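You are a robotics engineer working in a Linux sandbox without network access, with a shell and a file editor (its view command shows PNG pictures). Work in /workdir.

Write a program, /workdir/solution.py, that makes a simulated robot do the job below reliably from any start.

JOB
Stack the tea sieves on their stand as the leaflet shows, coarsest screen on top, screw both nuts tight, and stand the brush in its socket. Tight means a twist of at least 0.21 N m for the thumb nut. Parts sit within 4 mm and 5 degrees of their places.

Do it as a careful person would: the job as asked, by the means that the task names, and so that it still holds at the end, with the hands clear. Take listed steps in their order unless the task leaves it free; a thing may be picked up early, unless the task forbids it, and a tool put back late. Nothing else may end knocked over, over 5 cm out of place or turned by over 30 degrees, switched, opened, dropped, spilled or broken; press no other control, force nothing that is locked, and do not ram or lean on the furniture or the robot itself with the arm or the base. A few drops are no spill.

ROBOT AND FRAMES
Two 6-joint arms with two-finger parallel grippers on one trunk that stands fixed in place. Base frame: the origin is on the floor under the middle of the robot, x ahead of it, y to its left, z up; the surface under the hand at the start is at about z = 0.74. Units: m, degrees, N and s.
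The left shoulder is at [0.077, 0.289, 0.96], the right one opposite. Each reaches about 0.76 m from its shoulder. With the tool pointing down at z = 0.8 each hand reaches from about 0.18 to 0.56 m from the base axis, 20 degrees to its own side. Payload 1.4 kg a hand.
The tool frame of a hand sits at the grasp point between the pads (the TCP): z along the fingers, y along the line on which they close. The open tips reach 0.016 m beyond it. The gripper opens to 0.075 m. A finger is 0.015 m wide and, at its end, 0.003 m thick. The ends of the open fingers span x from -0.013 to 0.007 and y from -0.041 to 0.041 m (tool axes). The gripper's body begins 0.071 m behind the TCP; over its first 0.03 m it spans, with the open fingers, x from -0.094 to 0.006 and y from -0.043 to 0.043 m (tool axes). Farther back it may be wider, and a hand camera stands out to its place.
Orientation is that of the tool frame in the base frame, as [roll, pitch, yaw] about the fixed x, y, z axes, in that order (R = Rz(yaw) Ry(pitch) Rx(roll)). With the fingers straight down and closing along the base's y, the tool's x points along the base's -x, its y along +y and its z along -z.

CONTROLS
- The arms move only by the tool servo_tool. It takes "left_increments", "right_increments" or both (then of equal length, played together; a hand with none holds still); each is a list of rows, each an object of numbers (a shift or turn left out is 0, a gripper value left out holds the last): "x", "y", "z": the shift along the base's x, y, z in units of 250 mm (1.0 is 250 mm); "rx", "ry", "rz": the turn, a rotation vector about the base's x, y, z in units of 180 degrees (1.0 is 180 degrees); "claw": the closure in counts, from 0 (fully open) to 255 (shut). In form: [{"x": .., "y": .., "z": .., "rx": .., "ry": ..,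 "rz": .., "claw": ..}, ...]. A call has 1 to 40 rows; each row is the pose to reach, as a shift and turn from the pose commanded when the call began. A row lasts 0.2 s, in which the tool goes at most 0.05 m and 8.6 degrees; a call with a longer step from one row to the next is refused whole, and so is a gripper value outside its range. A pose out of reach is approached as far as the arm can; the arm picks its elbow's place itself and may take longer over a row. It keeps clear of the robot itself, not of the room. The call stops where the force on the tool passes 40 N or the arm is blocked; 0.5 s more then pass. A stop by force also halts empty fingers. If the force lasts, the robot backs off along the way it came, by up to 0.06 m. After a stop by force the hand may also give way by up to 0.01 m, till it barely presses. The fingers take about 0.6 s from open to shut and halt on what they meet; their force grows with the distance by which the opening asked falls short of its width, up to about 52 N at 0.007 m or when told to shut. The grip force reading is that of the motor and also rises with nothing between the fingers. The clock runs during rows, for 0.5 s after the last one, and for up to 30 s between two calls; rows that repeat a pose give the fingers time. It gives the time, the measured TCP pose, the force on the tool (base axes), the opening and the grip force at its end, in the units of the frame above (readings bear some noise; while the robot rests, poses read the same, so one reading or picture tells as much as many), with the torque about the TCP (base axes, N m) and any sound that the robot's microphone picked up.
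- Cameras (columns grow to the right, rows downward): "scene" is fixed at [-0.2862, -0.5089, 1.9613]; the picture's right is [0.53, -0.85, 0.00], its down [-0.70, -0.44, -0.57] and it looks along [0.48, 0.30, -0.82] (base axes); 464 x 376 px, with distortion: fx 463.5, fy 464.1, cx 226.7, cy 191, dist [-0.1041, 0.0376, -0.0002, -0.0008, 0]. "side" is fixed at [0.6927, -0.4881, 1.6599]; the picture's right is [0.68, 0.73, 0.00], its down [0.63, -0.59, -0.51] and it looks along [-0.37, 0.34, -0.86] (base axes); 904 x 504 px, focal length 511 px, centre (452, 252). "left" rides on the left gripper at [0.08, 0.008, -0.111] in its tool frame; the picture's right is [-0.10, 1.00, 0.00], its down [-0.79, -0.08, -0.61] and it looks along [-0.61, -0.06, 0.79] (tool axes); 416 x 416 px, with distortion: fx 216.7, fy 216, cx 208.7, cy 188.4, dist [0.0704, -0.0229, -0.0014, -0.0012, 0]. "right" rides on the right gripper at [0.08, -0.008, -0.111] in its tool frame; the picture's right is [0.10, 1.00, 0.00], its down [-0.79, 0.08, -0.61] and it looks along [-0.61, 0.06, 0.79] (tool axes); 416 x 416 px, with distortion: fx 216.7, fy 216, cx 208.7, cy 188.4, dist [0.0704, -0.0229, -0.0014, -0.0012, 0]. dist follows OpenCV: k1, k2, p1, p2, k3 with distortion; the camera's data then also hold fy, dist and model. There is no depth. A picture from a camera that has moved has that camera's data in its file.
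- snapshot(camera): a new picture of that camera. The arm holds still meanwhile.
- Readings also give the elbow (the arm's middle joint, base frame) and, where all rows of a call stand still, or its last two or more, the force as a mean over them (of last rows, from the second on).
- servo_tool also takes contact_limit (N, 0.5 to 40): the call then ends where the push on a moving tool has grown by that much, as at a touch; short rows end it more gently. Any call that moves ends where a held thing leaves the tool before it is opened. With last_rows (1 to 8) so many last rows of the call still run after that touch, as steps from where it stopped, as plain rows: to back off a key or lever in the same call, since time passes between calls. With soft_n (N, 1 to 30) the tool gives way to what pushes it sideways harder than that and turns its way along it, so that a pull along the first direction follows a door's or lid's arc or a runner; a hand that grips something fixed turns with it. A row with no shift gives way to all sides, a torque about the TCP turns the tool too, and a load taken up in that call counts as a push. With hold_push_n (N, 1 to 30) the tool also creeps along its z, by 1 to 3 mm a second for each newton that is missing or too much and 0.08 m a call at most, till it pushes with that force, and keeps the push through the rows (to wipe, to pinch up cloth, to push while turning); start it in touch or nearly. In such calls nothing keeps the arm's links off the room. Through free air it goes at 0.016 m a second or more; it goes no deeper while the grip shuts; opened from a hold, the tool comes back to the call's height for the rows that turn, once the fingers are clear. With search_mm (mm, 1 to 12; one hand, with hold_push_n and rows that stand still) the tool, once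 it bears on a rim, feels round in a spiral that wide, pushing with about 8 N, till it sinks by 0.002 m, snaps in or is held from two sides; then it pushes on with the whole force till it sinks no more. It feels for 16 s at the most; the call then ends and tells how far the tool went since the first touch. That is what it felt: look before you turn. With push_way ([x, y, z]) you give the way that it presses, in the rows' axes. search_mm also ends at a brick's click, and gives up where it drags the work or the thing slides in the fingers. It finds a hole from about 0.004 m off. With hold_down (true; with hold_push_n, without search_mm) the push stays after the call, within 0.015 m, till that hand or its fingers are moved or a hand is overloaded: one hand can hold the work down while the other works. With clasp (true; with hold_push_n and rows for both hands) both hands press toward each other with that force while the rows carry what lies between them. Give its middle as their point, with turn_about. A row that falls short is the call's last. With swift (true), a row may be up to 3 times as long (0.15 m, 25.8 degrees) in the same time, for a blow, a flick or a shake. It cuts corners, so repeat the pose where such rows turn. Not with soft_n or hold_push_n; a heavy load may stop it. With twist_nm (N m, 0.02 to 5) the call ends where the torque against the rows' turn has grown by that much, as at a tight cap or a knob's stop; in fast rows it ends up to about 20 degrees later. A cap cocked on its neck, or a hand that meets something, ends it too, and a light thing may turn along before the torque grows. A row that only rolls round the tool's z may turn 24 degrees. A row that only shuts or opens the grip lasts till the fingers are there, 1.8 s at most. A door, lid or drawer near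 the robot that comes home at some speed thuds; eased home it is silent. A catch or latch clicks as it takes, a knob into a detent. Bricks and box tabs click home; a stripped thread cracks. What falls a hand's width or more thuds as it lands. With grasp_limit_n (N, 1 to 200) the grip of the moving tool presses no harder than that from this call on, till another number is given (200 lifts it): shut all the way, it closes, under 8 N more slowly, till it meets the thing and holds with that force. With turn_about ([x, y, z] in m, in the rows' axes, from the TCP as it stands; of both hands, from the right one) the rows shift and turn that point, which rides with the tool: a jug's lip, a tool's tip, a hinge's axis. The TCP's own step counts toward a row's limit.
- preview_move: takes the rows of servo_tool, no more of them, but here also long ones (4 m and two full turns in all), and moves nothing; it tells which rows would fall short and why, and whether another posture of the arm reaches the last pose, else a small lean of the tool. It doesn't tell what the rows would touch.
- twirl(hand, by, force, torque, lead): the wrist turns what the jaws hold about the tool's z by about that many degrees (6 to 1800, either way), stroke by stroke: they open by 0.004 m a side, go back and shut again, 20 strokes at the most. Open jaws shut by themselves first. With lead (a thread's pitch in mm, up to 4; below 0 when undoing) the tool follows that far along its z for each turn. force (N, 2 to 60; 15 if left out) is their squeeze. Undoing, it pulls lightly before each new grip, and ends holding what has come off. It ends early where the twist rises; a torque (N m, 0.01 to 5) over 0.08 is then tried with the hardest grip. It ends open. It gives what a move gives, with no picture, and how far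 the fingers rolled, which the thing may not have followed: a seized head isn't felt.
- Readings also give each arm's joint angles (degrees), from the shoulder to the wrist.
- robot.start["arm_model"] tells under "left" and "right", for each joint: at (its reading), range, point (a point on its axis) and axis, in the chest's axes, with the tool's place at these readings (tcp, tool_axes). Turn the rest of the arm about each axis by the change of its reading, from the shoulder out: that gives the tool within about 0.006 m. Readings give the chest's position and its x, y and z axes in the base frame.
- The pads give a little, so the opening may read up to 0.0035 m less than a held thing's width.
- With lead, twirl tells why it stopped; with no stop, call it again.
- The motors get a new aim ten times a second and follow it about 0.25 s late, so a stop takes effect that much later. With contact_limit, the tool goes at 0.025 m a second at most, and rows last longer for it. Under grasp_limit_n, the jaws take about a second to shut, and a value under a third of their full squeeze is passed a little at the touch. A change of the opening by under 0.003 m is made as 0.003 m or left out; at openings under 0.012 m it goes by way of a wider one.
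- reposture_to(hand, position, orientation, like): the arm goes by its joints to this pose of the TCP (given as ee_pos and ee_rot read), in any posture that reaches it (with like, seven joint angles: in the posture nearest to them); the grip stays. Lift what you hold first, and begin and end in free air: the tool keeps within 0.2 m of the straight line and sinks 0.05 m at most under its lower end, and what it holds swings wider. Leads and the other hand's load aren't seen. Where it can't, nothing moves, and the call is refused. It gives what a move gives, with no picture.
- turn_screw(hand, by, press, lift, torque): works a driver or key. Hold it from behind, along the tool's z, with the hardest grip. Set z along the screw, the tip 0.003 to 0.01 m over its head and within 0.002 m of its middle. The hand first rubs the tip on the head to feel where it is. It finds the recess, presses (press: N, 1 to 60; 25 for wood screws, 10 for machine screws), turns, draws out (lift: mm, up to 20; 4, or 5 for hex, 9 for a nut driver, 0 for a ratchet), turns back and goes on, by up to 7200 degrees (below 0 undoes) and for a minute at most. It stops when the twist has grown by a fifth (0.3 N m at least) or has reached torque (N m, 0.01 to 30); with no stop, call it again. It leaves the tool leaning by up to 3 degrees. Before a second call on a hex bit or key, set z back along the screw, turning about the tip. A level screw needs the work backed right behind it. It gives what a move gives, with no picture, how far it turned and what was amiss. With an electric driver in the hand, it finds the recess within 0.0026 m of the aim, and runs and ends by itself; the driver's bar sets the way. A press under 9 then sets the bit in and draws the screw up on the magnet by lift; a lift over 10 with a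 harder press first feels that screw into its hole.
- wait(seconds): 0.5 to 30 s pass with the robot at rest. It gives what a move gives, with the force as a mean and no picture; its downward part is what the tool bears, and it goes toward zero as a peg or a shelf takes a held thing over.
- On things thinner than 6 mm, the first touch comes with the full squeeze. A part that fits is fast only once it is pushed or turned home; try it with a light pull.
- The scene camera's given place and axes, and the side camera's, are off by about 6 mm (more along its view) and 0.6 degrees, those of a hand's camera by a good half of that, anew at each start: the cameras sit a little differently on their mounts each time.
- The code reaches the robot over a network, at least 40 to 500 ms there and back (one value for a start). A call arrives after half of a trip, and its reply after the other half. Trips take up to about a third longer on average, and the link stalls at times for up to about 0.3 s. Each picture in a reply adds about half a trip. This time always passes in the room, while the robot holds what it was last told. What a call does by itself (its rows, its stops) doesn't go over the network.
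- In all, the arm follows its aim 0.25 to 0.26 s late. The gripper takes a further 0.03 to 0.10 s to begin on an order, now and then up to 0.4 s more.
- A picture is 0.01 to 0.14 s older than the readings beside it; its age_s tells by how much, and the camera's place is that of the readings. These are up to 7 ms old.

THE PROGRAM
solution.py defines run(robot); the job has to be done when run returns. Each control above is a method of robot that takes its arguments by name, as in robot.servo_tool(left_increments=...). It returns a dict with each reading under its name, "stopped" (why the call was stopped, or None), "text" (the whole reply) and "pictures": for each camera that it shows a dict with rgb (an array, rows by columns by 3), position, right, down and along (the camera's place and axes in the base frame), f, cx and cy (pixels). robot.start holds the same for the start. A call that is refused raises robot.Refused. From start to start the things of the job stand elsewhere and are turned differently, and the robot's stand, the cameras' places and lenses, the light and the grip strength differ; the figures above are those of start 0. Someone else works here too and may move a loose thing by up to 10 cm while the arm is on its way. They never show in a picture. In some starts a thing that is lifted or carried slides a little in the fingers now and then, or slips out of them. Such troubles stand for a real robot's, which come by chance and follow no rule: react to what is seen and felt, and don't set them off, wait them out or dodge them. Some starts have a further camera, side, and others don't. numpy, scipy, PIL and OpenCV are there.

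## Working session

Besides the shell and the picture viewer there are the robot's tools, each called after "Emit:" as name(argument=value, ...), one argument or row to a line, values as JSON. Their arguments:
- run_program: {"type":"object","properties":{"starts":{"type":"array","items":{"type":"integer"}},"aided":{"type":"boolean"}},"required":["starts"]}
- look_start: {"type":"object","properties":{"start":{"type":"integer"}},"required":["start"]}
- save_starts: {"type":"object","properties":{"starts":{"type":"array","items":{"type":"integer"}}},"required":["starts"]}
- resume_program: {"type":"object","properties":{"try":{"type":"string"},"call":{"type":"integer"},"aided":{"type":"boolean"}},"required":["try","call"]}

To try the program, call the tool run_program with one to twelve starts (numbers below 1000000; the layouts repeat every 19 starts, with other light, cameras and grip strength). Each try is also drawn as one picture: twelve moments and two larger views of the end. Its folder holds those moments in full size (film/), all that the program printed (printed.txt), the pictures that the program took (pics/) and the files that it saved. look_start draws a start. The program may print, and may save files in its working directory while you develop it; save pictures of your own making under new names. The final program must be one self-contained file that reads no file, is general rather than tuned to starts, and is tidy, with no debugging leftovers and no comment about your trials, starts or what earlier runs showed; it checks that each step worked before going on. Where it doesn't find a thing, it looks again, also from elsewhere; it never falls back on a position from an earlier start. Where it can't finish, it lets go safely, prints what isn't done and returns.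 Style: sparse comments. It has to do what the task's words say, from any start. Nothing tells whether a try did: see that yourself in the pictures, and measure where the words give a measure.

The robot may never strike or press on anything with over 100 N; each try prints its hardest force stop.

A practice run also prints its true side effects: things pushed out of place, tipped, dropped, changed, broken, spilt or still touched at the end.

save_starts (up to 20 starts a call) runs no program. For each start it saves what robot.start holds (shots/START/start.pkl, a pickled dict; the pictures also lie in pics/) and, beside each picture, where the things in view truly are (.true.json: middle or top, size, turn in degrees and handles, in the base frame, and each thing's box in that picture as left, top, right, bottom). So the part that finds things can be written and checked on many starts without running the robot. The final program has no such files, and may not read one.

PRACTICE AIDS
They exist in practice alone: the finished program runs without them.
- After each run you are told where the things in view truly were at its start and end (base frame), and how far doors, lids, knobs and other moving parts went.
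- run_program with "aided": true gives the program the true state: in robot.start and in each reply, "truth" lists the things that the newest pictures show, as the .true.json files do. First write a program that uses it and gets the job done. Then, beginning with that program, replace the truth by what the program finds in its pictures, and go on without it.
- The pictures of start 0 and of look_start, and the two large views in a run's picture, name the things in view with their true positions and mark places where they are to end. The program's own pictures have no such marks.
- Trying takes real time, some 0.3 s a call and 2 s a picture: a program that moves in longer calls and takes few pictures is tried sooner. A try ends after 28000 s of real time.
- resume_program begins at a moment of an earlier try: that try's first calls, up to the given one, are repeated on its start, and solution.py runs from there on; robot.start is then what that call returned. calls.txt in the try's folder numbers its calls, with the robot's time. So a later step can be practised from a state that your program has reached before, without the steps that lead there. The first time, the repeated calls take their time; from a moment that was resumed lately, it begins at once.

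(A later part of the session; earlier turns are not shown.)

```bash
cd /workdir; cat src/c_vision.py src/d_world.py
```

```text
# ---------------------------------------------------------------- pictures

MARK_SPACING = 3.5
RANDOM = np.random.default_rng(0)


def camera_pose(shot):
    axes = np.stack([shot["right"], shot["down"], shot["along"]], 1)
    return rigid(shot["position"], Rotation.from_matrix(axes).as_matrix())


class Picture:
    def __init__(self, shot):
        self.focal = np.array([shot["f"], shot.get("fy", shot["f"])])
        self.centre = np.array([shot["cx"], shot["cy"]])
        self.lens = np.array(shot.get("dist", np.zeros(5)), float)
        self.lab = cv2.cvtColor(np.asarray(shot["rgb"], np.float32) / 255, cv2.COLOR_RGB2Lab)
        self.smooth = cv2.GaussianBlur(self.lab, (0, 0), 0.6)
        self.clear = np.zeros(self.lab.shape[:2], np.uint8)
        self.clear[3:-3, 3:-3] = 1
        self.slopes = {}

    def project(self, p):
        z = np.maximum(p[..., 2], 0.001)
        x, y = np.clip(p[..., 0] / z, -1.6, 1.6), np.clip(p[..., 1] / z, -1.6, 1.6)
        k1, k2, p1, p2 = self.lens[:4]
        r = x * x + y * y
        g = 1 + r * (k1 + r * k2)
        return np.stack([x * g + 2 * p1 * x * y + p2 * (r + 2 * x * x),
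                         y * g + p1 * (r + 2 * y * y) + 2 * p2 * x * y], -1) * self.focal + self.centre

    def index(self, uv):
        rows, columns = self.clear.shape
        i = np.rint(uv).astype(np.int32)
        return np.clip(i[..., 1], 0, rows - 1) * columns + np.clip(i[..., 0], 0, columns - 1)

    def shows(self, p):
        return (self.clear.ravel()[self.index(self.project(p))] > 0) & (p[..., 2] > 0.03)

    def blind(self, p, pad):
        """Leaves out the hull of some points."""
        hull = cv2.convexHull(np.rint(self.project(p)).astype(np.int32))
        cv2.fillPoly(self.clear, [hull], 0)
        cv2.polylines(self.clear, [hull], True, 0, 2 * pad + 1)

    def edges_at(self, T, marks):
        """Pixels and outward normals of a part's marks at poses T in the camera's frame."""
        R = np.swapaxes(T[..., :3, :3], -1, -2)
        p = marks[:, :3] @ R + T[..., None, :3, 3]
        uv = self.project(p)
        along = unit(self.project(p + 0.0005 * marks[:, 3:6] @ R) - uv)
        return uv, np.stack([-along[..., 1], along[..., 0]], -1)

    def likeness(self, T, marks, blur):
        """How well the picture's slopes agree with a part's edges at each of the poses T."""
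        if blur not in self.slopes:
            soft = cv2.GaussianBlur(self.lab, (0, 0), blur)
            g = np.concatenate([cv2.Sobel(soft, -1, 1, 0), cv2.Sobel(soft, -1, 0, 1)], -1) * (blur * 2.5 / 8)
            g *= self.clear[..., None] / (np.linalg.norm(g, axis=-1, keepdims=True) + 7)
            self.slopes[blur] = g.reshape(-1, 6)
        uv, n = self.edges_at(T, marks)
        g, n = self.slopes[blur][self.index(uv)], n.astype(np.float32)
        inward = -(g[..., :3] * n[..., :1] + g[..., 3:] * n[..., 1:])
        fit = np.einsum("nmc,mc->nm", inward, marks[:, 6:9].astype(np.float32))
        fit *= np.abs(fit) / (np.linalg.norm(inward, axis=-1) + 0.02)
        plain = ~marks[:, 6:9].any(1)
        if plain.any():
            g, n = g[:, plain], n[:, plain]
            along = g[..., :3] * n[..., 1:] - g[..., 3:] * n[..., :1]
            fit[:, plain] = np.linalg.norm(inward[:, plain], axis=-1) - np.linalg.norm(along, axis=-1)
        number = marks[:, 9].astype(int)
        weight = np.bincount(number)[number] ** -0.5
        return fit @ (weight / weight.sum())

    def nearest_edges(self, uv, n, colours, reach):
        """Offsets along the normals to the best edge of each colour, and its strength."""
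        steps = np.arange(-reach - 1, reach + 1.01, 0.5)
        line = uv[:, None] + n[:, None] * steps[:, None]
        across = np.stack([-n[:, 1], n[:, 0]], -1)[:, None]
        profile = np.mean([cv2.remap(self.smooth, (line + across * k).astype(np.float32), None, cv2.INTER_LINEAR,
                                     borderMode=cv2.BORDER_REPLICATE) for k in (-1.2, 0, 1.2)], 0)
        step = profile[:, :-2] - profile[:, 2:]
        s = np.where(colours.any(1)[:, None], np.einsum("msc,mc->ms", step, colours), np.linalg.norm(step, axis=2))
        steps = steps[2:-2]
        peak = np.where((s[:, 1:-1] >= s[:, :-2]) & (s[:, 1:-1] >= s[:, 2:]), np.maximum(s[:, 1:-1], 0), 0)
        j, i = (peak * np.exp(-(steps / reach) ** 2)).argmax(1), np.arange(len(uv))
        a, b, c = s[i, j], s[i, j + 1], s[i, j + 2]
        return steps[j] + np.clip(0.25 * (a - c) / np.minimum(a - 2 * b + c, -1e-6), -0.5, 0.5), peak[i, j]

    def sensitivity(self, T, marks, n):
        """Pixels that each mark moves along its normal for a small twist of the part."""
        p = apply(T, marks[:, :3])
        uv = self.project(p)
        g = np.stack([((self.project(p + 1e-5 * e) - uv) * n).sum(1) for e in T[:3, :3].T], -1) / 1e-5
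        return np.c_[g, np.cross(marks[:, :3], g)]


def thinned(marks, most):
    return marks[np.linspace(0, len(marks) - 1, min(most, len(marks))).astype(int)]


def draw_twists(covariance, count):
    value, axes = np.linalg.eigh(covariance)
    return RANDOM.standard_normal((count, 6)) * np.sqrt(np.maximum(value, 0)) @ axes.T


def best_twist(picture, T, marks, covariance):
    """Searches from coarse to fine, within the covariance, for the twist that fits the part to the picture."""
    marks = thinned(marks[marks[:, 10] > 0], 110)
    A = picture.sensitivity(T, marks, picture.edges_at(T, marks)[1])
    seen = A.T @ A / len(A)
    pixels = np.sqrt(np.trace(seen @ covariance))
    if pixels < 0.7:
        return np.zeros(6)
    stiffness = np.linalg.inv(covariance)
    tries = np.r_[np.zeros((1, 6)), 1.3 * draw_twists(covariance, int(np.clip(40 * pixels ** 2, 200, 2500)))]
    for blur in (4, 2.5, 2.5, 1.5, 1.5, 1, 1):
        if blur > max(pixels, 1):
            continue
        doubt = np.einsum("ni,ij,nj->n", tries, stiffness, tries)
        best = tries[np.argsort(0.004 * doubt - picture.likeness(T @ twist(tries), marks, blur))[:12]]
        near = np.linalg.inv(stiffness + seen * 6 / blur ** 2)
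        tries = np.r_[best, np.repeat(best, 25, 0) + draw_twists(near, 25 * len(best))]
    return best[0]


class Match:
    """The fit of a part's edges to a picture, as evidence on the twist from its expected pose T."""

    def __init__(self, picture, T, covariance, marks_at):
        self.quality, self.likeness, self.count, self.surprise = 0.0, 0.0, 0, np.inf
        self.expected, self.twist, marks = T, np.zeros(6), marks_at(T)
        if marks[:, 10].sum() < 10:
            return
        x = best_twist(picture, T, marks, covariance)
        if np.abs(x[:3]).max() > 0.001 or np.abs(x[3:]).max() > 0.02:
            marks = marks_at(T @ twist(x))
            if marks[:, 10].sum() < 10:
                return
        own = marks[:, 9:10] == np.unique(marks[:, 9])
        bias = np.hypot(0.25, 0.00015 * picture.focal[0] / np.linalg.norm(T[:3, 3]))
        for reach in (3, 2, 2, 1.5):
            uv, n = picture.edges_at(T @ twist(x), marks)
            offset, strength = picture.nearest_edges(uv, n, marks[:, 6:9], reach)
            A = picture.sensitivity(T @ twist(x), marks, n)
            wanted, miss = offset + A @ x, offset
            for _ in range(3):
                w = np.clip(strength / 4, 0, 1) ** 2 / (1 + (miss / (0.35 * reach)) ** 2) ** 2 / 0.5 ** 2
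                # Each edge may lie a little off as a whole, which caps what it can tell.
                shared = own * w[:, None]
                share = shared.T / (shared.sum(0) + bias ** -2)[:, None]
                weighted = A.T * w - (A.T @ shared) @ share
                self.information, self.pull = weighted @ A, weighted @ wanted
                x = covariance @ np.linalg.solve(np.eye(6) + self.information @ covariance, self.pull)
                miss = wanted - A @ x
                miss = miss - own @ (share @ miss)
        self.twist, self.count, self.marks, self.miss = x, len(marks), marks, wanted - A @ x
        self.weight = w
        clear = marks[:, 10] > 0
        self.quality = float(np.mean((np.clip(strength / 2 - 0.3, 0, 1) * (np.abs(self.miss) < 0.7 + bias))[clear]))
        self.likeness = float(picture.likeness((T @ twist(x))[None], marks[clear], 1)[0])
        self.surprise = float(x @ np.linalg.solve(covariance, x))

    def chi_square(self, covariance):
        """How much worse the edges fit if the pose is held to the given covariance."""
        x = covariance @ np.linalg.solve(np.eye(6) + self.information @ covariance, self.pull)
        d = x - self.twist
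        return float(x @ np.linalg.solve(covariance, x) + d @ self.information @ d)


# ---------------------------------------------------------------- what is known of the arms and the parts

PARTS = ("stand", "pan", "ring", "ring", "ring", "fine screen", "medium screen", "coarse screen", "lid", "bar",
         "nut", "nut", "brush")
TRAYS = ("ring tray", "screen tray", "clamp tray")
FIRST_SHAPE = {"bar": "bar on blocks"}
SHAPE_ERROR = spread(0.15, 0.1)
DRIFT = spread(0.7, 0.2)
JOLT = spread(4, 4)
SLIP = spread((5, 0.7, 5), (2, 10, 2))


class Frame:
    """A pose that hangs on a parent's, with six slots in the world's Kalman filter."""

    def __init__(self, world, parent=None, local=np.eye(4), covariance=spread(0, 0)):
        self.world, self.slots = world, world.allot(self, 6)
        self.hang(parent, local, covariance)

    def hang(self, parent, local, covariance):
        self.parent, self.local = parent, local
        self.world.P[self.slots], self.world.P[:, self.slots] = 0, 0
        self.doubt(covariance)

    def doubt(self, covariance):
        self.world.P[self.slots, self.slots] += covariance

    def pose(self):
        return self.parent.pose() @ self.local if self.parent else self.local

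    def place(self):
        return self.pose()[:3, 3]

    def jacobian(self):
        J = self.parent.jacobian() if self.parent else np.zeros((6, len(self.world.P)))
        J[:, self.slots] += adjoint(self.pose())
        return J

    def absorb(self, change):
        self.local = self.local @ twist(change)


class Linkage:
    """The true tool pose for a reading: joint offsets, the mount's shift and tilt, and sag."""

    def __init__(self, world, hand, reading):
        self.world, self.hand, self.slots = world, hand, world.allot(self, 15)
        self.errors = np.r_[np.zeros(9), np.radians([0, -0.65, 0, 0.25, 0, 0.3])]
        deviation = np.r_[np.radians([0.6] * 3 + [2.8] * 3), 0.01, 0.005, 0.005, np.radians([0.4] * 3 + [0.25] * 3)]
        world.P[self.slots, self.slots] = np.diag(deviation ** 2)
        self.q = joints(hand, reading)

    def bends(self, q, e):
        upper, fore, last = np.sin([q[..., 1], q[..., 1] + q[..., 2] - ELBOW_BEND, q[..., 1:4].sum(-1)])
        sag = e[..., 12:] * np.stack([upper + 0.7 * fore, fore, last], -1)
        return e[..., :6] + sag @ np.eye(6)[1:4]

    def mount(self, e):
        base = rigid(arm_base(self.hand))
        return base @ twist(e[..., 6:12]) @ inverse(base)

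    def pose(self, e=None):
        e = self.errors if e is None else e
        return self.mount(e) @ forward(self.hand, self.q + self.bends(self.q, e))

    def joints_for(self, T):
        q = joints(self.hand, inverse(self.mount(self.errors)) @ T)
        return q - self.bends(q - self.errors[:6], self.errors)

    def jacobian(self):
        J = np.zeros((6, len(self.world.P)))
        J[:, self.slots] = untwist(self.pose(self.errors + 1e-5 * np.eye(15)) @ inverse(self.pose())).T / 1e-5
        return J

    def absorb(self, change):
        self.errors = self.errors + change


class Tool(Frame):
    def __init__(self, world, hand, start):
        self.hand, self.reading, self.opening = hand, read_pose(start, hand), start[hand + "_grip_width"]
        super().__init__(world, Linkage(world, hand, self.reading), np.eye(4), DRIFT)
        self.mount = inverse(self.reading) @ camera_pose(start["pictures"][hand])
        self.camera = Frame(world, self, self.mount, spread((3, 3, 4), 0.35))
        self.fingers = Thing(world, "fingers", open_fingers(), self)
        self.finger_looks = 0

    def read(self, reading):
        """Takes a new reading; the part of the error that no model explains fades with the way gone."""
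        step = untwist(inverse(self.reading) @ reading)
        self.reading, self.parent.q = reading, joints(self.hand, reading)
        keep = np.exp(-np.linalg.norm(step[:3]) / 0.06 - np.linalg.norm(step[3:]) / 0.3)
        self.local = twist(keep * untwist(self.local))
        self.world.P[self.slots] *= keep
        self.world.P[:, self.slots] *= keep
        self.doubt((1 - keep ** 2) * DRIFT)

    def joints_for(self, T):
        return self.parent.joints_for(T @ inverse(self.local))


class Thing(Frame):
    def __init__(self, world, name, shape, parent=None):
        super().__init__(world, parent)
        self.name, self.shape = name, shape
        self.known = self.seen = self.missed = False
        self.lost, self.match = True, None

    def move_to(self, parent, covariance):
        self.hang(parent, inverse(parent.pose()) @ self.pose() if parent else self.pose(), covariance)

    def held(self):
        return isinstance(self.parent, Tool)

    def in_own_axes(self, covariance):
        """Carries the covariance of a twist over from the parent's frame."""
        G = adjoint(inverse(self.local))
        return G @ covariance @ G.T


class World:
    def __init__(self, start):
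        self.P, self.owners = np.zeros((0, 0)), []
        self.tools = {hand: Tool(self, hand, start) for hand in HANDS}
        self.things = [Thing(self, name, SHAPES[FIRST_SHAPE.get(name, name)]) for name in PARTS + TRAYS]
        self.parts, self.trays = self.things[:len(PARTS)], self.things[len(PARTS):]
        self.stand, self.back = self.things[0], 0.0
        self.plinth = Thing(self, "plinth", Shape(0.5, 0.86, [], [PLINTH]))

    def allot(self, owner, size):
        self.P = np.pad(self.P, (0, size))
        self.owners.append(owner)
        return slice(len(self.P) - size, len(self.P))

    def known(self):
        return [thing for thing in self.things if thing.known]

    def picture(self, hand, shot):
        tool, picture = self.tools[hand], Picture(shot)
        tool.read(camera_pose(shot) @ inverse(tool.mount))
        picture.tool = tool
        if tool.opening > OPEN - 0.002 and tool.finger_looks < 3:
            tool.finger_looks += 1
            self.fuse(picture, tool.fingers, self.compare(picture, tool.fingers))
        to_camera = inverse(tool.camera.local)
        for side in (1, -1):
            for rows in (FINGER[:3], FINGER[2:]):
                picture.blind(apply(to_camera, [(x, side * (tool.opening / 2 + y), z) for z, back, thick in rows
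                                                for x in (back, FINGER_FRONT) for y in (0, thick)]), 3)
        picture.clear[int(picture.project(apply(to_camera, [-0.094, 0, -0.046]))[1]):] = 0
        return picture

    def marks(self, picture, thing, T):
        """The marks of a thing that the camera can see if it lies at T in the camera's frame."""
        eye = inverse(T)[:3, 3]
        marks = thing.shape.outline(eye, MARK_SPACING * np.linalg.norm(eye) / picture.focal[0])
        marks = marks[picture.shows(apply(T, marks[:, :3]))]
        if thing is picture.tool.fingers:
            return marks
        marks = marks[~thing.shape.hides(eye, marks[:, :3], -0.0004)]
        camera = picture.tool.camera.pose()
        for other in self.known() + [self.plinth]:
            if other is not thing and not (other.lost and other.known) and len(marks):
                back = inverse(other.pose()) @ camera
                marks = marks[~other.shape.hides(back[:3, 3], apply(back @ T, marks[:, :3]), 0.001)]
        return marks

    def relation(self, picture, thing):
        camera, T = picture.tool.camera, thing.pose()
        return inverse(camera.pose()) @ T, adjoint(inverse(T)) @ (thing.jacobian() - camera.jacobian())

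    def expected(self, picture, thing):
        T, H = self.relation(picture, thing)
        return T, H @ self.P @ H.T + SHAPE_ERROR

    def compare(self, picture, thing, more=0.0):
        T, covariance = self.expected(picture, thing)
        return Match(picture, T, covariance + more, lambda T: self.marks(picture, thing, T))

    def share_shown(self, picture, thing):
        """The share of a thing's outline that is in the picture and not behind something else."""
        T = self.relation(picture, thing)[0]
        eye = inverse(T)[:3, 3]
        if T[2, 3] < 0 or np.linalg.norm(eye) > 0.5:
            return 0.0
        whole = thing.shape.outline(eye, MARK_SPACING * np.linalg.norm(eye) / picture.focal[0])
        return len(self.marks(picture, thing, T)) / max(1, np.sum(~thing.shape.hides(eye, whole[:, :3], -0.0004)))

    def fuse(self, picture, thing, match):
        """An iterated Kalman update with a match."""
        if match.count == 0:
            return
        done = np.zeros(len(self.P))
        for _ in range(3):
            T, H = self.relation(picture, thing)
            shared = self.P @ H.T
            gain = shared @ np.linalg.inv(np.eye(6) + match.information @ (H @ shared + SHAPE_ERROR))
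            change = gain @ (match.pull - match.information @ (untwist(inverse(match.expected) @ T) - H @ done))
            for owner in self.owners:
                owner.absorb((change - done)[owner.slots])
            small, done = np.abs(change - done).max() < 0.002, change
            if small:
                break
        self.P = self.P - gain @ match.information @ shared.T
        self.P = (self.P + self.P.T) / 2

    def track(self, picture):
        """Fits all known things in the picture, the stand first, and notes which are not where they were."""
        shown = {thing: self.share_shown(picture, thing) for thing in self.known()}
        for thing in self.things:
            thing.seen, thing.missed, thing.match = False, False, None
        for thing in sorted(shown, key=lambda thing: -shown[thing] * thing.shape.radius):
            if shown[thing] < 0.12:
                continue
            match = self.compare(picture, thing)
            if match.count and (match.quality < 0.65 or match.surprise > 25) and shown[thing] > 0.3:
                jolt = thing.in_own_axes(SLIP) if thing.held() else JOLT
                jolted = self.compare(picture, thing, jolt)
                if (jolted.quality > max(match.quality + 0.17 * (match.surprise < 25) - 0.02, 0.7)
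                        and jolted.likeness > 0.6 * thing.shape.sure):
                    match = jolted
                    if match.chi_square(self.expected(picture, thing)[1]) > 20:
                        thing.doubt(jolt)
                    match.surprise = 0
            thing.match = match
            thing.seen = match.quality > 0.6 and match.surprise < 30 and match.likeness > 0.4 * thing.shape.sure
            thing.missed = not thing.seen and shown[thing] > 0.6 and match.count >= 15
            if thing.lost:
                thing.seen = thing.seen and match.quality > 0.75 and shown[thing] > 0.5
            if thing.seen:
                thing.lost = False
                self.fuse(picture, thing, match)

    def discover(self, picture):
        """Looks over the whole picture for the things that are lost."""
        absent = set()
        for thing in sorted(self.things, key=lambda thing: (thing.name == "brush", thing in self.trays, thing.name == "pan")):
            if thing.lost and thing.shape not in absent and (self.stand.known or thing is self.stand):
                if not self.recognise(picture, thing):
                    absent.add(thing.shape)

    def recognise(self, picture, thing):
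        shape, before = thing.shape, thing.pose()
        wide = 4 if shape.round else 12
        covariance = spread((wide, wide, 3 if thing.known else 0.7), (0.3, 0.3, 0 if shape.round else 5))
        if thing.name == "brush":
            poses = [tray.pose() @ rigid((*HOLDER, TRAY_FLOOR)) for tray in self.trays[2:] if tray.known]
        else:
            poses = [T @ rigid(R=turn(2, yaw)) for T in self.candidates(picture, thing)
                     for yaw in ((0, np.pi) if thing.name in ("stand", "clamp tray") else (0,))]
        found = []
        for T in poses:
            thing.hang(None, T, covariance)
            match = self.compare(picture, thing)
            thing.hang(None, T @ twist(match.twist), covariance)
            if (match.quality > 0.85 and match.likeness > shape.sure and match.count >= 15
                    and self.share_shown(picture, thing) > 0.5 and self.vacant(thing, thing.place()[None])[0]
                    and not self.is_ring(picture, thing)):
                found.append((match.likeness + match.quality, T, match))
        if not found:
            thing.hang(None, before, covariance)
            return False
        _, T, thing.match = max(found, key=lambda entry: entry[0])
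        thing.hang(None, T, covariance + spread((100, 100, 0), (0, 0, 0 if shape.round else 30)))
        self.fuse(picture, thing, thing.match)
        self.back = max(self.back, thing.place()[0] + 0.1)
        thing.known, thing.seen, thing.lost = True, True, False
        return True

    def vacant(self, thing, p):
        """Whether points on the table are clear of the other parts, or of the other trays for a tray."""
        clear = np.ones(len(p), bool)
        for other in self.trays if thing in self.trays else self.parts:
            if other.parent is None and not other.lost:
                local = apply(inverse(other.pose()), p + UP * 0.005)
                clear &= (np.hypot(local[:, 0], local[:, 1]) > other.shape.radius if other.shape.round
                          else other.shape.solids[0].distance(local) > 0.005)
        return clear

    def is_ring(self, picture, thing):
        """Whether what looks like the pan shows a ring's ledge."""
        if thing.name != "pan":
            return False
        shape, thing.shape = thing.shape, SHAPES["ring"]
        match = self.compare(picture, thing, spread((10, 10, 0), 0))
        thing.shape = shape
        return match.quality > 0.85 and match.likeness > SHAPES["ring"].sure

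    def candidates(self, picture, thing):
        """The likeliest upright poses for a thing on the table."""
        shape, camera, centre = thing.shape, picture.tool.camera.pose(), picture.tool.place()
        grid = np.arange(-0.3, 0.3, 0.003 if shape.radius < 0.02 else 0.005 if shape.round else 0.007)
        p = np.stack(np.meshgrid(centre[0] + grid, centre[1] + grid, TABLE + shape.rest), -1).reshape(-1, 3)
        local = apply(inverse(camera), p + UP * min(shape.height, 0.03))
        p = p[(picture.shows(local) | (thing in self.trays)) & (np.linalg.norm(local, axis=1) < 0.5) & self.vacant(thing, p)]
        if len(p) == 0:
            return []
        away = p - camera[:3, 3]
        if shape.round:
            eye = np.array([-np.median(np.hypot(away[:, 0], away[:, 1])), 0, -away[0, 2]])
            marks = shape.outline(eye, 0.003)
            marks = marks[~shape.hides(eye, marks[:, :3], -0.0004)]
            yaw = np.arctan2(away[:, 1], away[:, 0])
        else:
            marks = Shape(0, 0, [Line(e.a, e.b, e.out, e.colour) for e in shape.edges[:4]], []).outline(UP, 0.005)
            p, yaw = np.repeat(p, 3, 0), RANDOM.uniform(0, np.pi, 3 * len(p))
        marks, x = thinned(marks[marks[:, 10] > 0], 48), np.c_[p, yaw]
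        for blur, keep, jitter in ((2.5 if shape.round else 5, 150, 0.003), (2.5, 60, 0.002), (1.5, 40, 0.001), (1, 40, 0)):
            score = np.concatenate([picture.likeness(inverse(camera) @ rigid(part[:, :3], turn(2, part[:, 3])), marks, blur)
                                    for part in np.array_split(x, len(x) // 4000 + 1)])
            order, chosen = np.argsort(-score)[:3000], []
            while len(order) and len(chosen) < 6:
                near = np.linalg.norm(x[order, :2] - x[order[0], :2], axis=1) < min(shape.radius, 0.04)
                chosen.append(order[near][:keep // 6])
                order = order[~near]
            best = [rigid(x[i[0], :3], turn(2, x[i[0], 3])) for i in chosen[:4] if score[i[0]] > 0.3 * shape.sure]
            x = np.repeat(x[np.concatenate(chosen)], 12, 0)
            x = x + RANDOM.standard_normal(x.shape) * jitter * (1, 1, 0, 0 if shape.round else 1.5 / shape.radius)
        return best
```

```bash
cd /workdir; cat src/e_plan.py src/f_hand.py
```

```text
# ---------------------------------------------------------------- room for the hands

def hand_balls(opening):
    """Balls (x, y, z, radius) that fill the fingers, the gripper's body, the wrist and the camera."""
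    balls = []
    for z, back, r, n in ((0.0145, -0.004, 0.0017, 2), (0.009, -0.01, 0.002, 3), (0.003, -0.016, 0.0022, 4),
                          (-0.004, -0.022, 0.0027, 5), (-0.012, -0.028, 0.0035, 5), (-0.021, -0.035, 0.005, 5),
                          (-0.032, -0.048, 0.007, 5), (-0.044, -0.08, 0.01, 5)):
        balls += [(x, s * (opening / 2 + r), z, r) for x in np.linspace(back + r, FINGER_FRONT - r, n) for s in (1, -1)]
    root = max(opening / 2 + 0.01, 0.031)
    balls += [(x, y, -0.06, 0.014) for x in np.linspace(-0.083, -0.005, 5) for y in (root, -root)]
    balls += [(x, 0, -0.06, 0.014) for x in (-0.083, -0.063)]
    balls += [(x, y, -0.086, 0.018) for x in np.linspace(-0.079, -0.009, 4) for y in (-0.028, 0, 0.028)]
    balls += [(-0.044, 0, z, r) for z, r in ((-0.125, 0.034), (-0.166, 0.04), (-0.21, 0.045))]
    balls += [(x, 0, -0.123, 0.01) for x in (0.0, 0.02, 0.04, 0.06)]
    balls += [(0.086, y, -0.12, 0.016) for y in (0.008, -0.008)]
    return np.array(balls)


def load_balls(thing, grip):
    """Balls that fill a held thing, in the tool's frame; grip is the thing's pose there."""
    balls = np.concatenate([solid.balls() for solid in thing.shape.solids if solid.balls().size])
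    return np.c_[apply(grip, balls[:, :3]), balls[:, 3]]


def placed(poses, balls):
    return balls[:, :3] @ np.swapaxes(poses[:, :3, :3], 1, 2) + poses[:, None, :3, 3]


class Room:
    """Where a hand can be: joint limits and the gaps to the table, the parts and what stands behind them."""

    def __init__(self, world, hand, opening, load=None, without=()):
        self.tool, self.balls = world.tools[hand], hand_balls(opening)
        self.bulky = self.balls[self.balls[:, 3] > 0.008]
        if load is not None:
            self.balls = np.r_[self.balls, load]
        self.things = [(inverse(thing.pose()), thing.shape) for thing in world.known()
                       if thing not in without and not thing.held()]
        self.back, self.middle = world.back, world.stand.place()[1]

    def ease(self, poses):
        """Degrees to the nearest joint limit, or millimetres to where the arm thinks that it meets its plinth."""
        q = self.tool.joints_for(poses)
        margins = np.degrees(np.minimum(q - JOINT_LOW, JOINT_HIGH - q))
        margins[:, 2] *= np.minimum(np.abs(margins[:, 2]) / 50, 1)
        ease = margins.min(1)
        near = (ease > -5) & (poses[:, 0, 3] < 0.35)
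        gap = PLINTH.distance(placed(forward(self.tool.hand, q[near]), self.bulky)) - self.bulky[:, 3]
        ease[near] = np.minimum(ease[near], 1000 * gap.min(1))
        return ease

    def gaps(self, poses, balls=None):
        """The gap around each ball at each pose, up to 0.03."""
        balls = self.balls if balls is None else balls
        p = placed(poses, balls)
        floor = TABLE + np.where(balls[:, 3] > 0.008, 0.012, 0.002)
        leaflet = self.back + 0.3 * (p[..., 2] - TABLE) + 0.6 * np.maximum(p[..., 1] - self.middle, 0)
        gap = np.minimum(p[..., 2] - floor, leaflet - p[..., 0])
        near = p[..., 0] < 0.24
        gap[near] = np.minimum(gap[near], PLINTH.distance(p[near]) + 0.004)
        for to_thing, shape in self.things:
            local, reach = apply(to_thing, p), balls[:, 3] + 0.03
            near = (local[..., 2] < shape.height + reach) & (np.hypot(local[..., 0], local[..., 1]) < shape.radius + reach)
            if near.any():
                gap[near] = np.minimum(gap[near], np.min([s.distance(local[near]) for s in shape.solids], 0))
        return np.minimum(gap - balls[:, 3], 0.03)

    def gap(self, poses):
        return self.gaps(poses).min(1)

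    def route(self, start, goal, margin=0.015):
        """Poses to pass from start to goal, joined by free straight ways, or None."""
        ends = np.array([start, goal])
        end_gap, least_ease = self.gap(ends), min(1.0, self.ease(ends).min() - 0.5)

        def free(poses):
            away = np.linalg.norm(poses[:, None, :3, 3] - ends[:, :3, 3], axis=-1)
            need = np.minimum((end_gap - 0.002 + 0.08 * np.maximum(away - 0.03, 0)).min(1), margin)
            ok = self.ease(poses) > least_ease
            ok[ok] = self.gap(poses[ok]) > need[ok]
            return ok

        def joined(A, B):
            way = between(A, B, 0.008)
            return free(way[::-5]).all() and free(way).all()

        if joined(start, goal):
            return [goal]
        nodes = []
        for end, other in (ends, ends[::-1]):
            home = unit((arm_base(self.tool.hand) - end[:3, 3]) * (1, 1, 0))
            tipped = Rotation.from_rotvec(np.cross(UP, home) * 0.25).as_matrix() @ end[:3, :3]
            shifts = [np.zeros(3)] + [turn(2, a) @ home * d for a in np.radians([0, 30, -30, 60, -60, 95, -95])
                                      for d in (0.06, 0.13)]
            for up, shift, R in itertools.product((0, 0.02, 0.05, 0.09, 0.14, 0.19), shifts,
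                                                  (end[:3, :3], other[:3, :3], tipped)):
                nodes.append(rigid(end[:3, 3] + up * UP + shift, R))
        nodes = np.array(nodes)
        nodes = np.r_[ends, nodes[free(nodes)]]
        angle = np.arccos(np.clip((np.einsum("aij,bij->ab", nodes[:, :3, :3], nodes[:, :3, :3]) - 1) / 2, -1, 1))
        length = np.linalg.norm(nodes[:, None, :3, 3] - nodes[:, :3, 3], axis=-1) + 0.1 * angle
        cramped = 1 + 60 * (0.03 - self.gap(nodes))
        cost = np.where(angle < 2.4, length * (cramped[:, None] + cramped) / 2 + 0.04, np.inf)
        checked = set()
        for _ in range(400):
            before = dijkstra(cost, indices=1, return_predecessors=True)[1]
            if before[0] < 0:
                return None
            path = [0]
            while path[-1] != 1:
                path.append(before[path[-1]])
            for a, b in zip(path, path[1:]):
                if (a, b) not in checked:
                    if not joined(nodes[a], nodes[b]):
                        # Ways much like a blocked one are tried later.
                        alike = np.exp(-(length[a][:, None] + length[b]) / 0.06)
                        cost += 0.1 * (alike + alike.T)
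                        cost[a, b] = cost[b, a] = np.inf
                        break
                    checked.add((a, b))
            else:
                return list(nodes[path[1:]])
        return None

    def worth(self, poses, heights, watched):
        """How comfortable it is to come straight down to each pose, with a point of the tool's frame in clear sight.

        Below 0 it can't be done."""
        ease = np.min([self.ease(raised(poses, h)) for h in (min(heights), max(heights))], 0)
        worth = np.minimum((ease - 1) / 12, 1)
        bulk = np.clip((-self.balls[:, 2] - 0.02) / 0.035, 0, 1)
        for h in heights:
            ok = worth > 0
            room = (self.gaps(raised(poses[ok], h)) - 0.0005 - 0.0035 * bulk) / (0.002 + 0.02 * bulk)
            worth[ok] = np.minimum(worth[ok], room.min(1))
        sight = np.linspace(self.tool.camera.local[:3, 3], watched, 9)[:-3]
        ok = worth > 0
        worth[ok] *= 0.4 + 20 * np.maximum(self.gaps(raised(poses[ok], heights[1]), np.c_[sight, np.zeros(6)]).min(1), 0)
        return worth


# ---------------------------------------------------------------- moving a hand

STIFFNESS = np.array([80, 80, 80, 12, 12, 12])
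FRICTION = np.radians([0.12, 0.28, 0.1, 0.18, 0.2, 0.2])
WEIGHTS = {"pan": 1.8, "ring": 1.8, "lid": 1.5, "bar": 0.5, "nut": 0.6}
SLIDE = spread((1.0, 0.2, 1.0), (0.5, 1.5, 0.5))


class Trouble(Exception):
    """A step didn't work."""


class Hand:
    """One arm, moved by the true poses of its tool."""

    def __init__(self, robot, world, name):
        self.robot, self.world, self.name, self.tool = robot, world, name, world.tools[name]
        self.aim, self.astray, self.reply = self.tool.reading, False, robot.start
        self.load = self.grasp = None

    def pose(self):
        return self.tool.pose()

    def miss(self, T):
        return T[:3, 3] - self.pose()[:3, 3]

    def room(self, opening=None):
        load = load_balls(self.load, self.load.local) if self.load else None
        return Room(self.world, self.name, self.tool.opening if opening is None else opening, load)

    def torque_about(self, point):
        """The upward part of the torque on the tool, about a point."""
        force, torque = self.reply[self.name + "_ft_force"], self.reply[self.name + "_wrist_torque"]
        return torque[2] + np.cross(self.pose()[:3, 3] - point, force)[2]

    def play(self, aims, opening=None, **options):
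        """Runs through commanded poses; tells whether it got to the last one."""
        aims = [T for A, B in zip([self.aim, *aims], aims) for T in between(A, B, 0.045, 8.5)]
        claw = {} if opening is None else {"claw": int(round(255 * (1 - min(opening, OPEN) / OPEN)))}
        for first in range(0, len(aims), 40):
            part = aims[first:first + 40]
            steps = [np.r_[(T - self.aim)[:3, 3] / 0.25, rotvec(T @ inverse(self.aim)) / np.pi] for T in part]
            rows = [dict(zip(("x", "y", "z", "rx", "ry", "rz"), step.tolist()), **claw) for step in steps]
            self.reply = self.robot.servo_tool(**{self.name + "_increments": rows}, **options)
            self.tool.opening = self.reply[self.name + "_grip_width"]
            self.tool.read(read_pose(self.reply, self.name))
            short = " ".join(str(text) for key, text in self.reply.items() if "out of reach" in key)
            arrived = not (short or self.reply["stopped"])
            self.aim = part[-1] if arrived else self.tool.reading
            if short:
                row = re.match(r"row (\d+).*short by 0\.00?[012]? m", short)
                if row and not self.reply["stopped"]:
                    self.aim = rigid(part[int(row.group(1)) - 1][:3, 3], self.aim[:3, :3])
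                self.astray = True
            if self.load and self.tool.opening < 0.4 * self.grasp.width:
                self.lose()
            if not arrived:
                return False
        return True

    def sag(self, q):
        if self.load is None:
            return 0.0
        z = (forward(self.name, q + 1e-4 * np.eye(7, 6)) @ self.load.local)[:, 2, 3]
        return WEIGHTS.get(self.load.name, 0.2) * (z[:6] - z[6]) / 1e-4 / STIFFNESS

    def command(self, T, near=False):
        """The pose to command so as to get to T. On a short way part of the joints' present lag stays."""
        q = self.tool.joints_for(T)
        aim = q + self.sag(q)
        if near:
            now = joints(self.name, self.aim)
            aim += 0.6 * np.clip(now - self.tool.parent.q - self.sag(q), -0.015, 0.015)
            aim += FRICTION * np.tanh((aim - now) / 0.004)
        return forward(self.name, np.clip(aim, JOINT_LOW + 0.005, JOINT_HIGH - 0.005))

    def glide(self, aim, step):
        way = between(self.aim, aim, step, 7)
        if not self.play([*way, way[-1]]):
            raise Trouble("the %s hand was stopped" % self.name)

    def nudge(self, shift, step=0.003):
        q = joints(self.name, shifted(self.aim, shift))
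        self.glide(forward(self.name, np.clip(q, JOINT_LOW + 0.005, JOINT_HIGH - 0.005)), step)

    def lower(self, T, within=0.001, tries=3):
        """Comes down to T and nudges the tool sideways, never back up, as the joints lag otherwise on that way."""
        for _ in range(tries):
            miss = self.miss(T)
            if np.hypot(miss[0], miss[1]) < within and miss[2] > -0.002:
                return
            self.glide(self.command(raised(T, -max(miss[2], 0)), near=True), 0.007)

    def follow(self, route, opening=None):
        """Goes straight from pose to pose, to end in free air."""
        aims, last = [], self.aim
        for via in route:
            way = between(last, self.command(via), 0.022 if self.load else 0.03, 7.5)
            aims, last = aims + [*way, way[-1], way[-1]], way[-1]
        if not self.play(aims[:-1], opening):
            return False
        if self.astray:
            # After a row that fell short, only a reading in free air tells the commanded pose.
            self.aim, self.astray = forward(self.name, self.tool.parent.q + self.sag(self.tool.parent.q)), False
        return True

    def rise(self, height):
        self.follow([raised(self.pose(), height)])

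    def travel(self, T, opening=None, route=None):
        if opening is not None and opening < self.tool.opening - 0.003:
            room = self.room(opening)
            if self.room().gap(T[None])[0] < 0.015 < room.gap(self.pose()[None])[0]:
                self.grip(opening)
        route = route or self.room(max(self.tool.opening, opening or 0)).route(self.pose(), T)
        if route is None:
            raise Trouble("no free way for the %s hand" % self.name)
        if not self.follow(route, opening) or np.linalg.norm(self.miss(T)) > 0.015:
            raise Trouble("the %s hand was held up on its way" % self.name)

    def grip(self, opening, force=200):
        self.play([self.aim] * 2, opening, grasp_limit_n=force)

    def take(self, thing, grasp):
        self.grip(0, 35)
        if abs(self.tool.opening - grasp.width) > 0.0025 + 0.04 * grasp.width:
            self.grip(grasp.opening)
            raise Trouble("the grip on the %s missed" % thing.name)
        thing.shape, self.load, self.grasp = SHAPES[thing.name], thing, grasp
        thing.move_to(self.tool, spread(0, 0))
        thing.doubt(thing.in_own_axes(spread((2, 1.5, 1.5), (2.5, 3, 3))))

    def let_go(self):
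        thing, self.load = self.load, None
        thing.move_to(None, spread((1.5, 1.5, 2), 2))
        self.grip(self.grasp.opening)

    def lose(self):
        thing, self.load = self.load, None
        thing.hang(None, rigid((*thing.place()[:2], TABLE + thing.shape.rest)), JOLT)
        thing.lost = True
        raise Trouble("the %s slipped out of the fingers" % thing.name)

    def look(self):
        if self.load:
            self.load.doubt(self.load.in_own_axes(SLIDE))
        shot = self.robot.snapshot(camera=self.name)["pictures"][self.name]
        picture = self.world.picture(self.name, shot)
        self.world.track(picture)
        return picture
```

```bash
cd /workdir; sed -n 1,300p src/g_job.py
```

```text
# ---------------------------------------------------------------- grips and seats

PLATE, PITCH, SKIRT, LEDGE = 0.01, 0.034, 0.008, 0.011
RIMS = PLATE + 0.03 + PITCH * np.arange(4)
BAR_SEAT, NUT_SEAT, THREAD_TOP, STUD_TIP = 0.146, 0.156, 0.163, 0.17
SOCKET_FLOOR, SOCKET_TOP = 0.0105, 0.0343
TIP = np.array([0.001, 0.0, 0.016])
AZIMUTHS = np.radians(np.arange(-170, 181, 10))
PICK_HEIGHTS = (0, 0.015, 0.04)
OVER = 0.02


class Grasp:
    """The tool's pose on an upright part, its tips depth below a point, and the width that it should then read."""

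    def __init__(self, point, depth, tilt, width, liking=0.0):
        tip = np.array(point) - (0.4 * depth * np.tan(np.radians(22 - tilt)), 0, depth)
        self.pose = rigid(tip, pointing(0, tilt)) @ rigid(-TIP)
        self.width, self.opening, self.liking = width, width + 0.018, liking - abs(tilt - 20) / 40


def grasps(name):
    top, tilts = SHAPES[name].height, (5, 14, 22, 30, 36, 42)
    if name in ("pan", "ring"):
        return [Grasp((0, side * 0.049, top), 0.017, tilt, 0.004) for tilt in tilts for side in (1, -1)]
    if name.endswith("screen"):
        return [Grasp((0, 0, top), 0.014, tilt, 0.012) for tilt in tilts]
    if name == "lid":
        return [Grasp((0, 0, top), 0.017, tilt, 0.0152) for tilt in tilts]
    if name == "bar":
        return [Grasp((x, 0, top), 0.0085, tilt, 0.0375, -3 * abs(x)) for tilt in tilts for x in (-0.02, 0, 0.025)]
    if name == "nut":
        return [Grasp((0, 0, top), 0.011, tilt, 0.0288) for tilt in (-15, -5) + tilts]
    return [Grasp((0, 0, z), 0.016, tilt, 0.0136, tilt / 40 - 0.5 - 10 * (z - 0.06))
            for tilt in (-36, -28, -20, -10, 20, 30, 42, 48, 54, 60) for z in (0.06, 0.07)]


class Seat:
    """Where a part belongs, on the stand or (without one) on the table, and how far above that it begins to enter."""

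    def __init__(self, stand, local, entry=0.0, below=None):
        self.stand, self.local, self.entry, self.below = stand, local, entry, below

    def pose(self, play=0.0003):
        """The pose of the seated part: centred on the part below, and by some play nearer to the stand's axis."""
        T = self.stand.pose() @ self.local if self.stand else self.local
        if self.below is None:
            return T
        off = apply(inverse(T), self.below.place()) * (1, 1, 0)
        return T @ rigid(off - unit(off) * min(np.linalg.norm(off), play))

    def heights(self, least=0.0):
        return np.linspace(least, self.entry + OVER, 3)

    def offset(self, thing):
        return inverse(self.pose()) @ thing.pose()

    def holds(self, thing):
        T = self.offset(thing)
        slope = np.hypot(T[2, 0], T[2, 1]) if thing.shape.round else abs(T[2, 0])
        high = T[2, 3] + thing.shape.radius * slope
        return not thing.lost and np.hypot(T[0, 3], T[1, 3]) < 0.004 and high < max(0.003, 0.25 * self.entry)


def turnings(thing):
    return rigid(R=turn(2, AZIMUTHS if thing.shape.round else np.array([0, np.pi])))


def resting(thing):
    """A thing's pose, set upright unless it clearly leans."""
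    T = thing.pose()
    return T if tilt_of(T) > 6 else rigid(T[:3, 3], turn(2, yaw_of(T)))


def rolled(degrees):
    """A roll of the bar about its length, which its holes allow and which lets the arm reach farther."""
    return turned_about(np.eye(4), UP * 0.004, turn(0, np.radians(degrees)))


def release_height(thing, seat, roll):
    """The bar is let go just over its seat, where the fingertips stay clear of the lid."""
    return 0.0 if thing.shape.round or not seat.stand else 0.004 + 0.0007 * abs(roll)


def nearest_turning(thing, base, grip, near):
    """The tool's pose that has the thing at base, with the bearing nearest to that of the pose near."""
    T = base @ grip
    if thing.shape.round:
        M = base[:3, :3].T @ near[:3, :3] @ grip[:3, :3].T
        return base @ rigid(R=turn(2, np.arctan2(M[1, 0] - M[0, 1], M[0, 0] + M[1, 1]))) @ grip
    return T if T[:3, 1] @ near[:3, 1] > 0 else base @ rigid(R=turn(2, np.pi)) @ grip


# ---------------------------------------------------------------- looking for things

VIEWS = (((0.38, 0.12, 1.0), -35, 15), ((0.3, 0.12, 0.98), 0, 0), ((0.37, 0.36, 1.0), 5, 12),
         ((0.25, 0.14, 0.97), -70, 0), ((0.25, 0.33, 1.0), -10, 3), ((0.46, 0.22, 0.98), -15, 25))
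PARK = ((0.28, 0.42, 1.0), -10, 10)
SIGHT = np.array([-0.38, 0.0, 0.925])
TABLE_SPOTS = np.array([(x, y, TABLE) for x in (0.28, 0.48) for y in (-0.45, -0.27, -0.09, 0.09, 0.27, 0.45)])


def view_pose(hand, view):
    p, azimuth, tilt = view
    return rigid(np.multiply(p, (1, SIDE[hand.name], 1)), pointing(azimuth * SIDE[hand.name], tilt))


class Lookout:
    """Both hands, as the bearers of their cameras."""

    def __init__(self, robot):
        self.world = World(robot.start)
        self.hands = [Hand(robot, self.world, name) for name in HANDS]
        self.stand = self.world.stand

    def survey(self):
        for view, hand in itertools.product(VIEWS, self.hands):
            hand.follow([view_pose(hand, view)])
            self.world.discover(hand.look())
            if all(thing.known for thing in self.world.things):
                return

    def park(self, hand):
        if np.linalg.norm(hand.miss(view_pose(hand, PARK))) > 0.03:
            hand.travel(view_pose(hand, PARK))

    def make_way_for(self, hand):
        for other in self.hands:
            if other is not hand:
                self.park(other)

    def viewpoints(self, point, distance, count):
        """Hands and poses from which a camera sees a point, the nearest first and then from other sides."""
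        R = np.array([pointing(azimuth, tilt) for azimuth in range(-120, 121, 20) for tilt in (0, 15, 30, 45)])
        views = []
        for hand in self.hands:
            room = hand.room(OPEN)
            poses = rigid(point - R @ (distance * SIGHT + hand.tool.mount[:3, 3]), R)
            sight = np.c_[np.linspace(0, 0.7 * distance, 12)[:, None] * SIGHT + hand.tool.mount[:3, 3], np.zeros(12)]
            poses = poses[(room.ease(poses) > 5) & (room.gap(poses) > 0.025)]
            for T, clear in zip(poses, room.gaps(poses, sight).min(1)):
                effort = np.linalg.norm(hand.miss(T)) + 0.1 * np.linalg.norm(rotvec(T @ inverse(hand.pose())))
                views.append([effort - 15 * min(clear, 0.02), hand, T])
        for _ in range(min(count, len(views))):
            _, hand, T = views.pop(int(np.argmin([view[0] for view in views])))
            yield hand, T
            for view in views:
                view[0] += 2 * np.exp(-np.linalg.norm(rotvec(view[2] @ inverse(T))) ** 2)

    def look_from(self, hand, T, opening=None):
        self.make_way_for(hand)
        route = hand.room(max(hand.tool.opening, opening or 0)).route(hand.pose(), T)
        if route:
            hand.travel(T, opening, route)
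            self.world.discover(hand.look())

    def find(self, thing):
        """Looks for a lost thing around its last place, and then all over the table."""
        last = thing.place() if thing.known else np.array([0.4, 0.0, TABLE])
        spots = sorted(TABLE_SPOTS, key=lambda spot: np.linalg.norm(spot - last))
        for point, count in [(last, 3)] + [(spot, 1) for spot in spots] + [(last, 6)]:
            for hand, T in self.viewpoints(point, 0.33, count) if thing.lost else ():
                self.look_from(hand, T, OPEN)
                if not thing.lost:
                    return
        if thing.lost:
            raise Trouble("the %s can't be found" % thing.name)

    def sight(self, hand, thing):
        """Makes sure of a thing that ought to be in the hand camera's view."""
        picture = hand.look()
        if not thing.seen:
            thing.lost = True
            self.world.discover(picture)
            raise Trouble("the %s is not where it was" % thing.name)

    def sight_stand(self, hand):
        hand.look()
        family = [thing for thing in self.world.things if self.stand in (thing, thing.parent)]
        if not any(thing.seen for thing in family) and any(thing.match and thing.match.count > 25 for thing in family):
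            self.stand.lost = True
            raise Trouble("the stand is not where it was")


# ---------------------------------------------------------------- picking and placing

class Fitter(Lookout):
    def __init__(self, robot):
        super().__init__(robot)
        self.homes = {}

    def options(self, hand, thing, base, grip, opening, heights):
        """Tool poses that have the thing at base, and what each is worth."""
        poses = base @ turnings(thing) @ grip
        without = () if np.allclose(base[:3, 3], thing.place()) else (thing,)
        worth = Room(self.world, hand.name, opening, without=without).worth(
            poses, heights, apply(inverse(grip), UP * min(thing.shape.height, 0.04)))
        facing = unit(-poses[:, :2, 0]) @ unit(base[:2, 3] - arm_base(hand.name)[:2])
        return poses, np.where(worth > 0, worth + 0.3 * (1 + facing), -9)

    def seatings(self, hand, thing, seat, grip, opening):
        """Worth, tool pose and roll of the ways to seat a thing, the best first."""
        ways = []
        for roll in (0, 3, -3, 6, -6, 9, -9, 12, -12) if seat.stand and not thing.shape.round else (0,):
            heights = seat.heights(release_height(thing, seat, roll))
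            poses, worth = self.options(hand, thing, seat.pose() @ rolled(roll), grip, opening, heights)
            ways += [(w - (roll / 12) ** 2 - abs(roll) / 20, T, roll) for w, T in zip(worth, poses) if w > 0]
        return sorted(ways, key=lambda way: -way[0])

    def plans(self, thing, start, seat):
        """Worth, hand, grasp and picking pose of the ways to take a thing from start to its seat, the best first."""
        plans = []
        for hand, grasp in itertools.product(self.hands, grasps(thing.name)):
            picks, worth = self.options(hand, thing, start, grasp.pose, grasp.opening, PICK_HEIGHTS)
            for placing, _, _ in self.seatings(hand, thing, seat, grasp.pose, grasp.opening)[:1] if worth.max() > 0 else ():
                plans.append((min(worth.max(), placing) + 0.3 * placing + grasp.liking, hand, grasp, picks[worth.argmax()]))
        return sorted(plans, key=lambda plan: -plan[0])

    def free_places(self, thing):
        """Places on the trays that this thing or a large one has left."""
        others = [other for other in self.world.known() if other is not thing and other.parent is None]
        return [Seat(None, home) for owner, home in self.homes.items()
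                if (owner is thing or owner.shape.round and thing.shape.round and owner.shape.radius > 0.04)
                and not any(other.shape.round and np.linalg.norm((other.place() - home[:3, 3])[:2])
                            < other.shape.radius + thing.shape.radius + 0.01 for other in others)]

    def relay(self, thing, seat):
        """Sets a thing down where it can be taken on to its seat."""
        legs = []
        for place in self.free_places(thing):
            second = self.plans(thing, place.pose(), seat)
            first = second and self.plans(thing, resting(thing), place)
            if first:
                legs.append((min(first[0][0], second[0][0]), first[0], place))
        if not legs:
            raise Trouble("the %s is out of reach" % thing.name)
        _, (_, hand, grasp, near), place = max(legs, key=lambda leg: leg[0])
        self.pick(hand, thing, grasp, near)
        self.put_down(hand, place)

    def pick(self, hand, thing, grasp, near):
        def target(height):
            return raised(nearest_turning(thing, resting(thing), grasp.pose, near), height)

        self.make_way_for(hand)
        for _ in range(2):
            hand.travel(target(0.04), grasp.opening)
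            self.sight(hand, thing)
            if np.linalg.norm(hand.miss(target(0.04))[:2]) < 0.009:
                break
        hand.lower(target(0.02), 0.003, 2)
        self.sight(hand, thing)
        hand.lower(target(0), 0.0015)
        if hand.miss(target(0))[2] < -0.005:
            raise Trouble("the fingers didn't get round the %s" % thing.name)
        self.homes.setdefault(thing, resting(thing))
        hand.take(thing, grasp)
        hand.rise(0.035)
        hand.look()

    def carry(self, hand, seat):
        """Brings the load over a seat; gives the roll with which it is to enter."""
        thing = hand.load
        for _, T, roll in self.seatings(hand, thing, seat, inverse(thing.local), hand.grasp.opening)[:6]:
            over = raised(T, seat.entry + OVER)
            route = hand.room().route(hand.pose(), over)
            if route:
                hand.travel(over, route=route)
                return roll
        raise Trouble("no way to carry the %s" % thing.name)

    def put_down(self, hand, place):
        thing = hand.load
        self.carry(hand, place)
        for height in (0.008, 0):
            hand.look()
            hand.lower(raised(nearest_turning(thing, place.pose(), inverse(thing.local), hand.pose()), height), 0.003, 2)
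        hand.let_go()
        hand.rise(0.04)
        hand.look()

    def peep(self, hand):
        """Looks past the load from both sides, as it hides its seat from straight above."""
        over, room = hand.pose(), hand.room()
        for side in (1, -1):
            aside = shifted(over, side * unit(over[:3, 1] * (1, 1, 0)) * (0.02 + min(hand.load.shape.radius, 0.02)))
            way = between(over, aside)
            if room.ease(way).min() > 1 and room.gap(way).min() > min(0.006, room.gap(over[None])[0] - 0.001):
                hand.follow([aside])
                self.sight_stand(hand)
        hand.follow([over])

    def insert(self, hand, seat, roll):
        """Sets the load lightly on its seat's mouth and draws it across till it drops in."""
        thing, near = hand.load, hand.pose()
        stacked, entered = thing.shape.round and thing.shape.radius > 0.04, min(0.0035, seat.entry - 0.002)
        last = release_height(thing, seat, roll)
```

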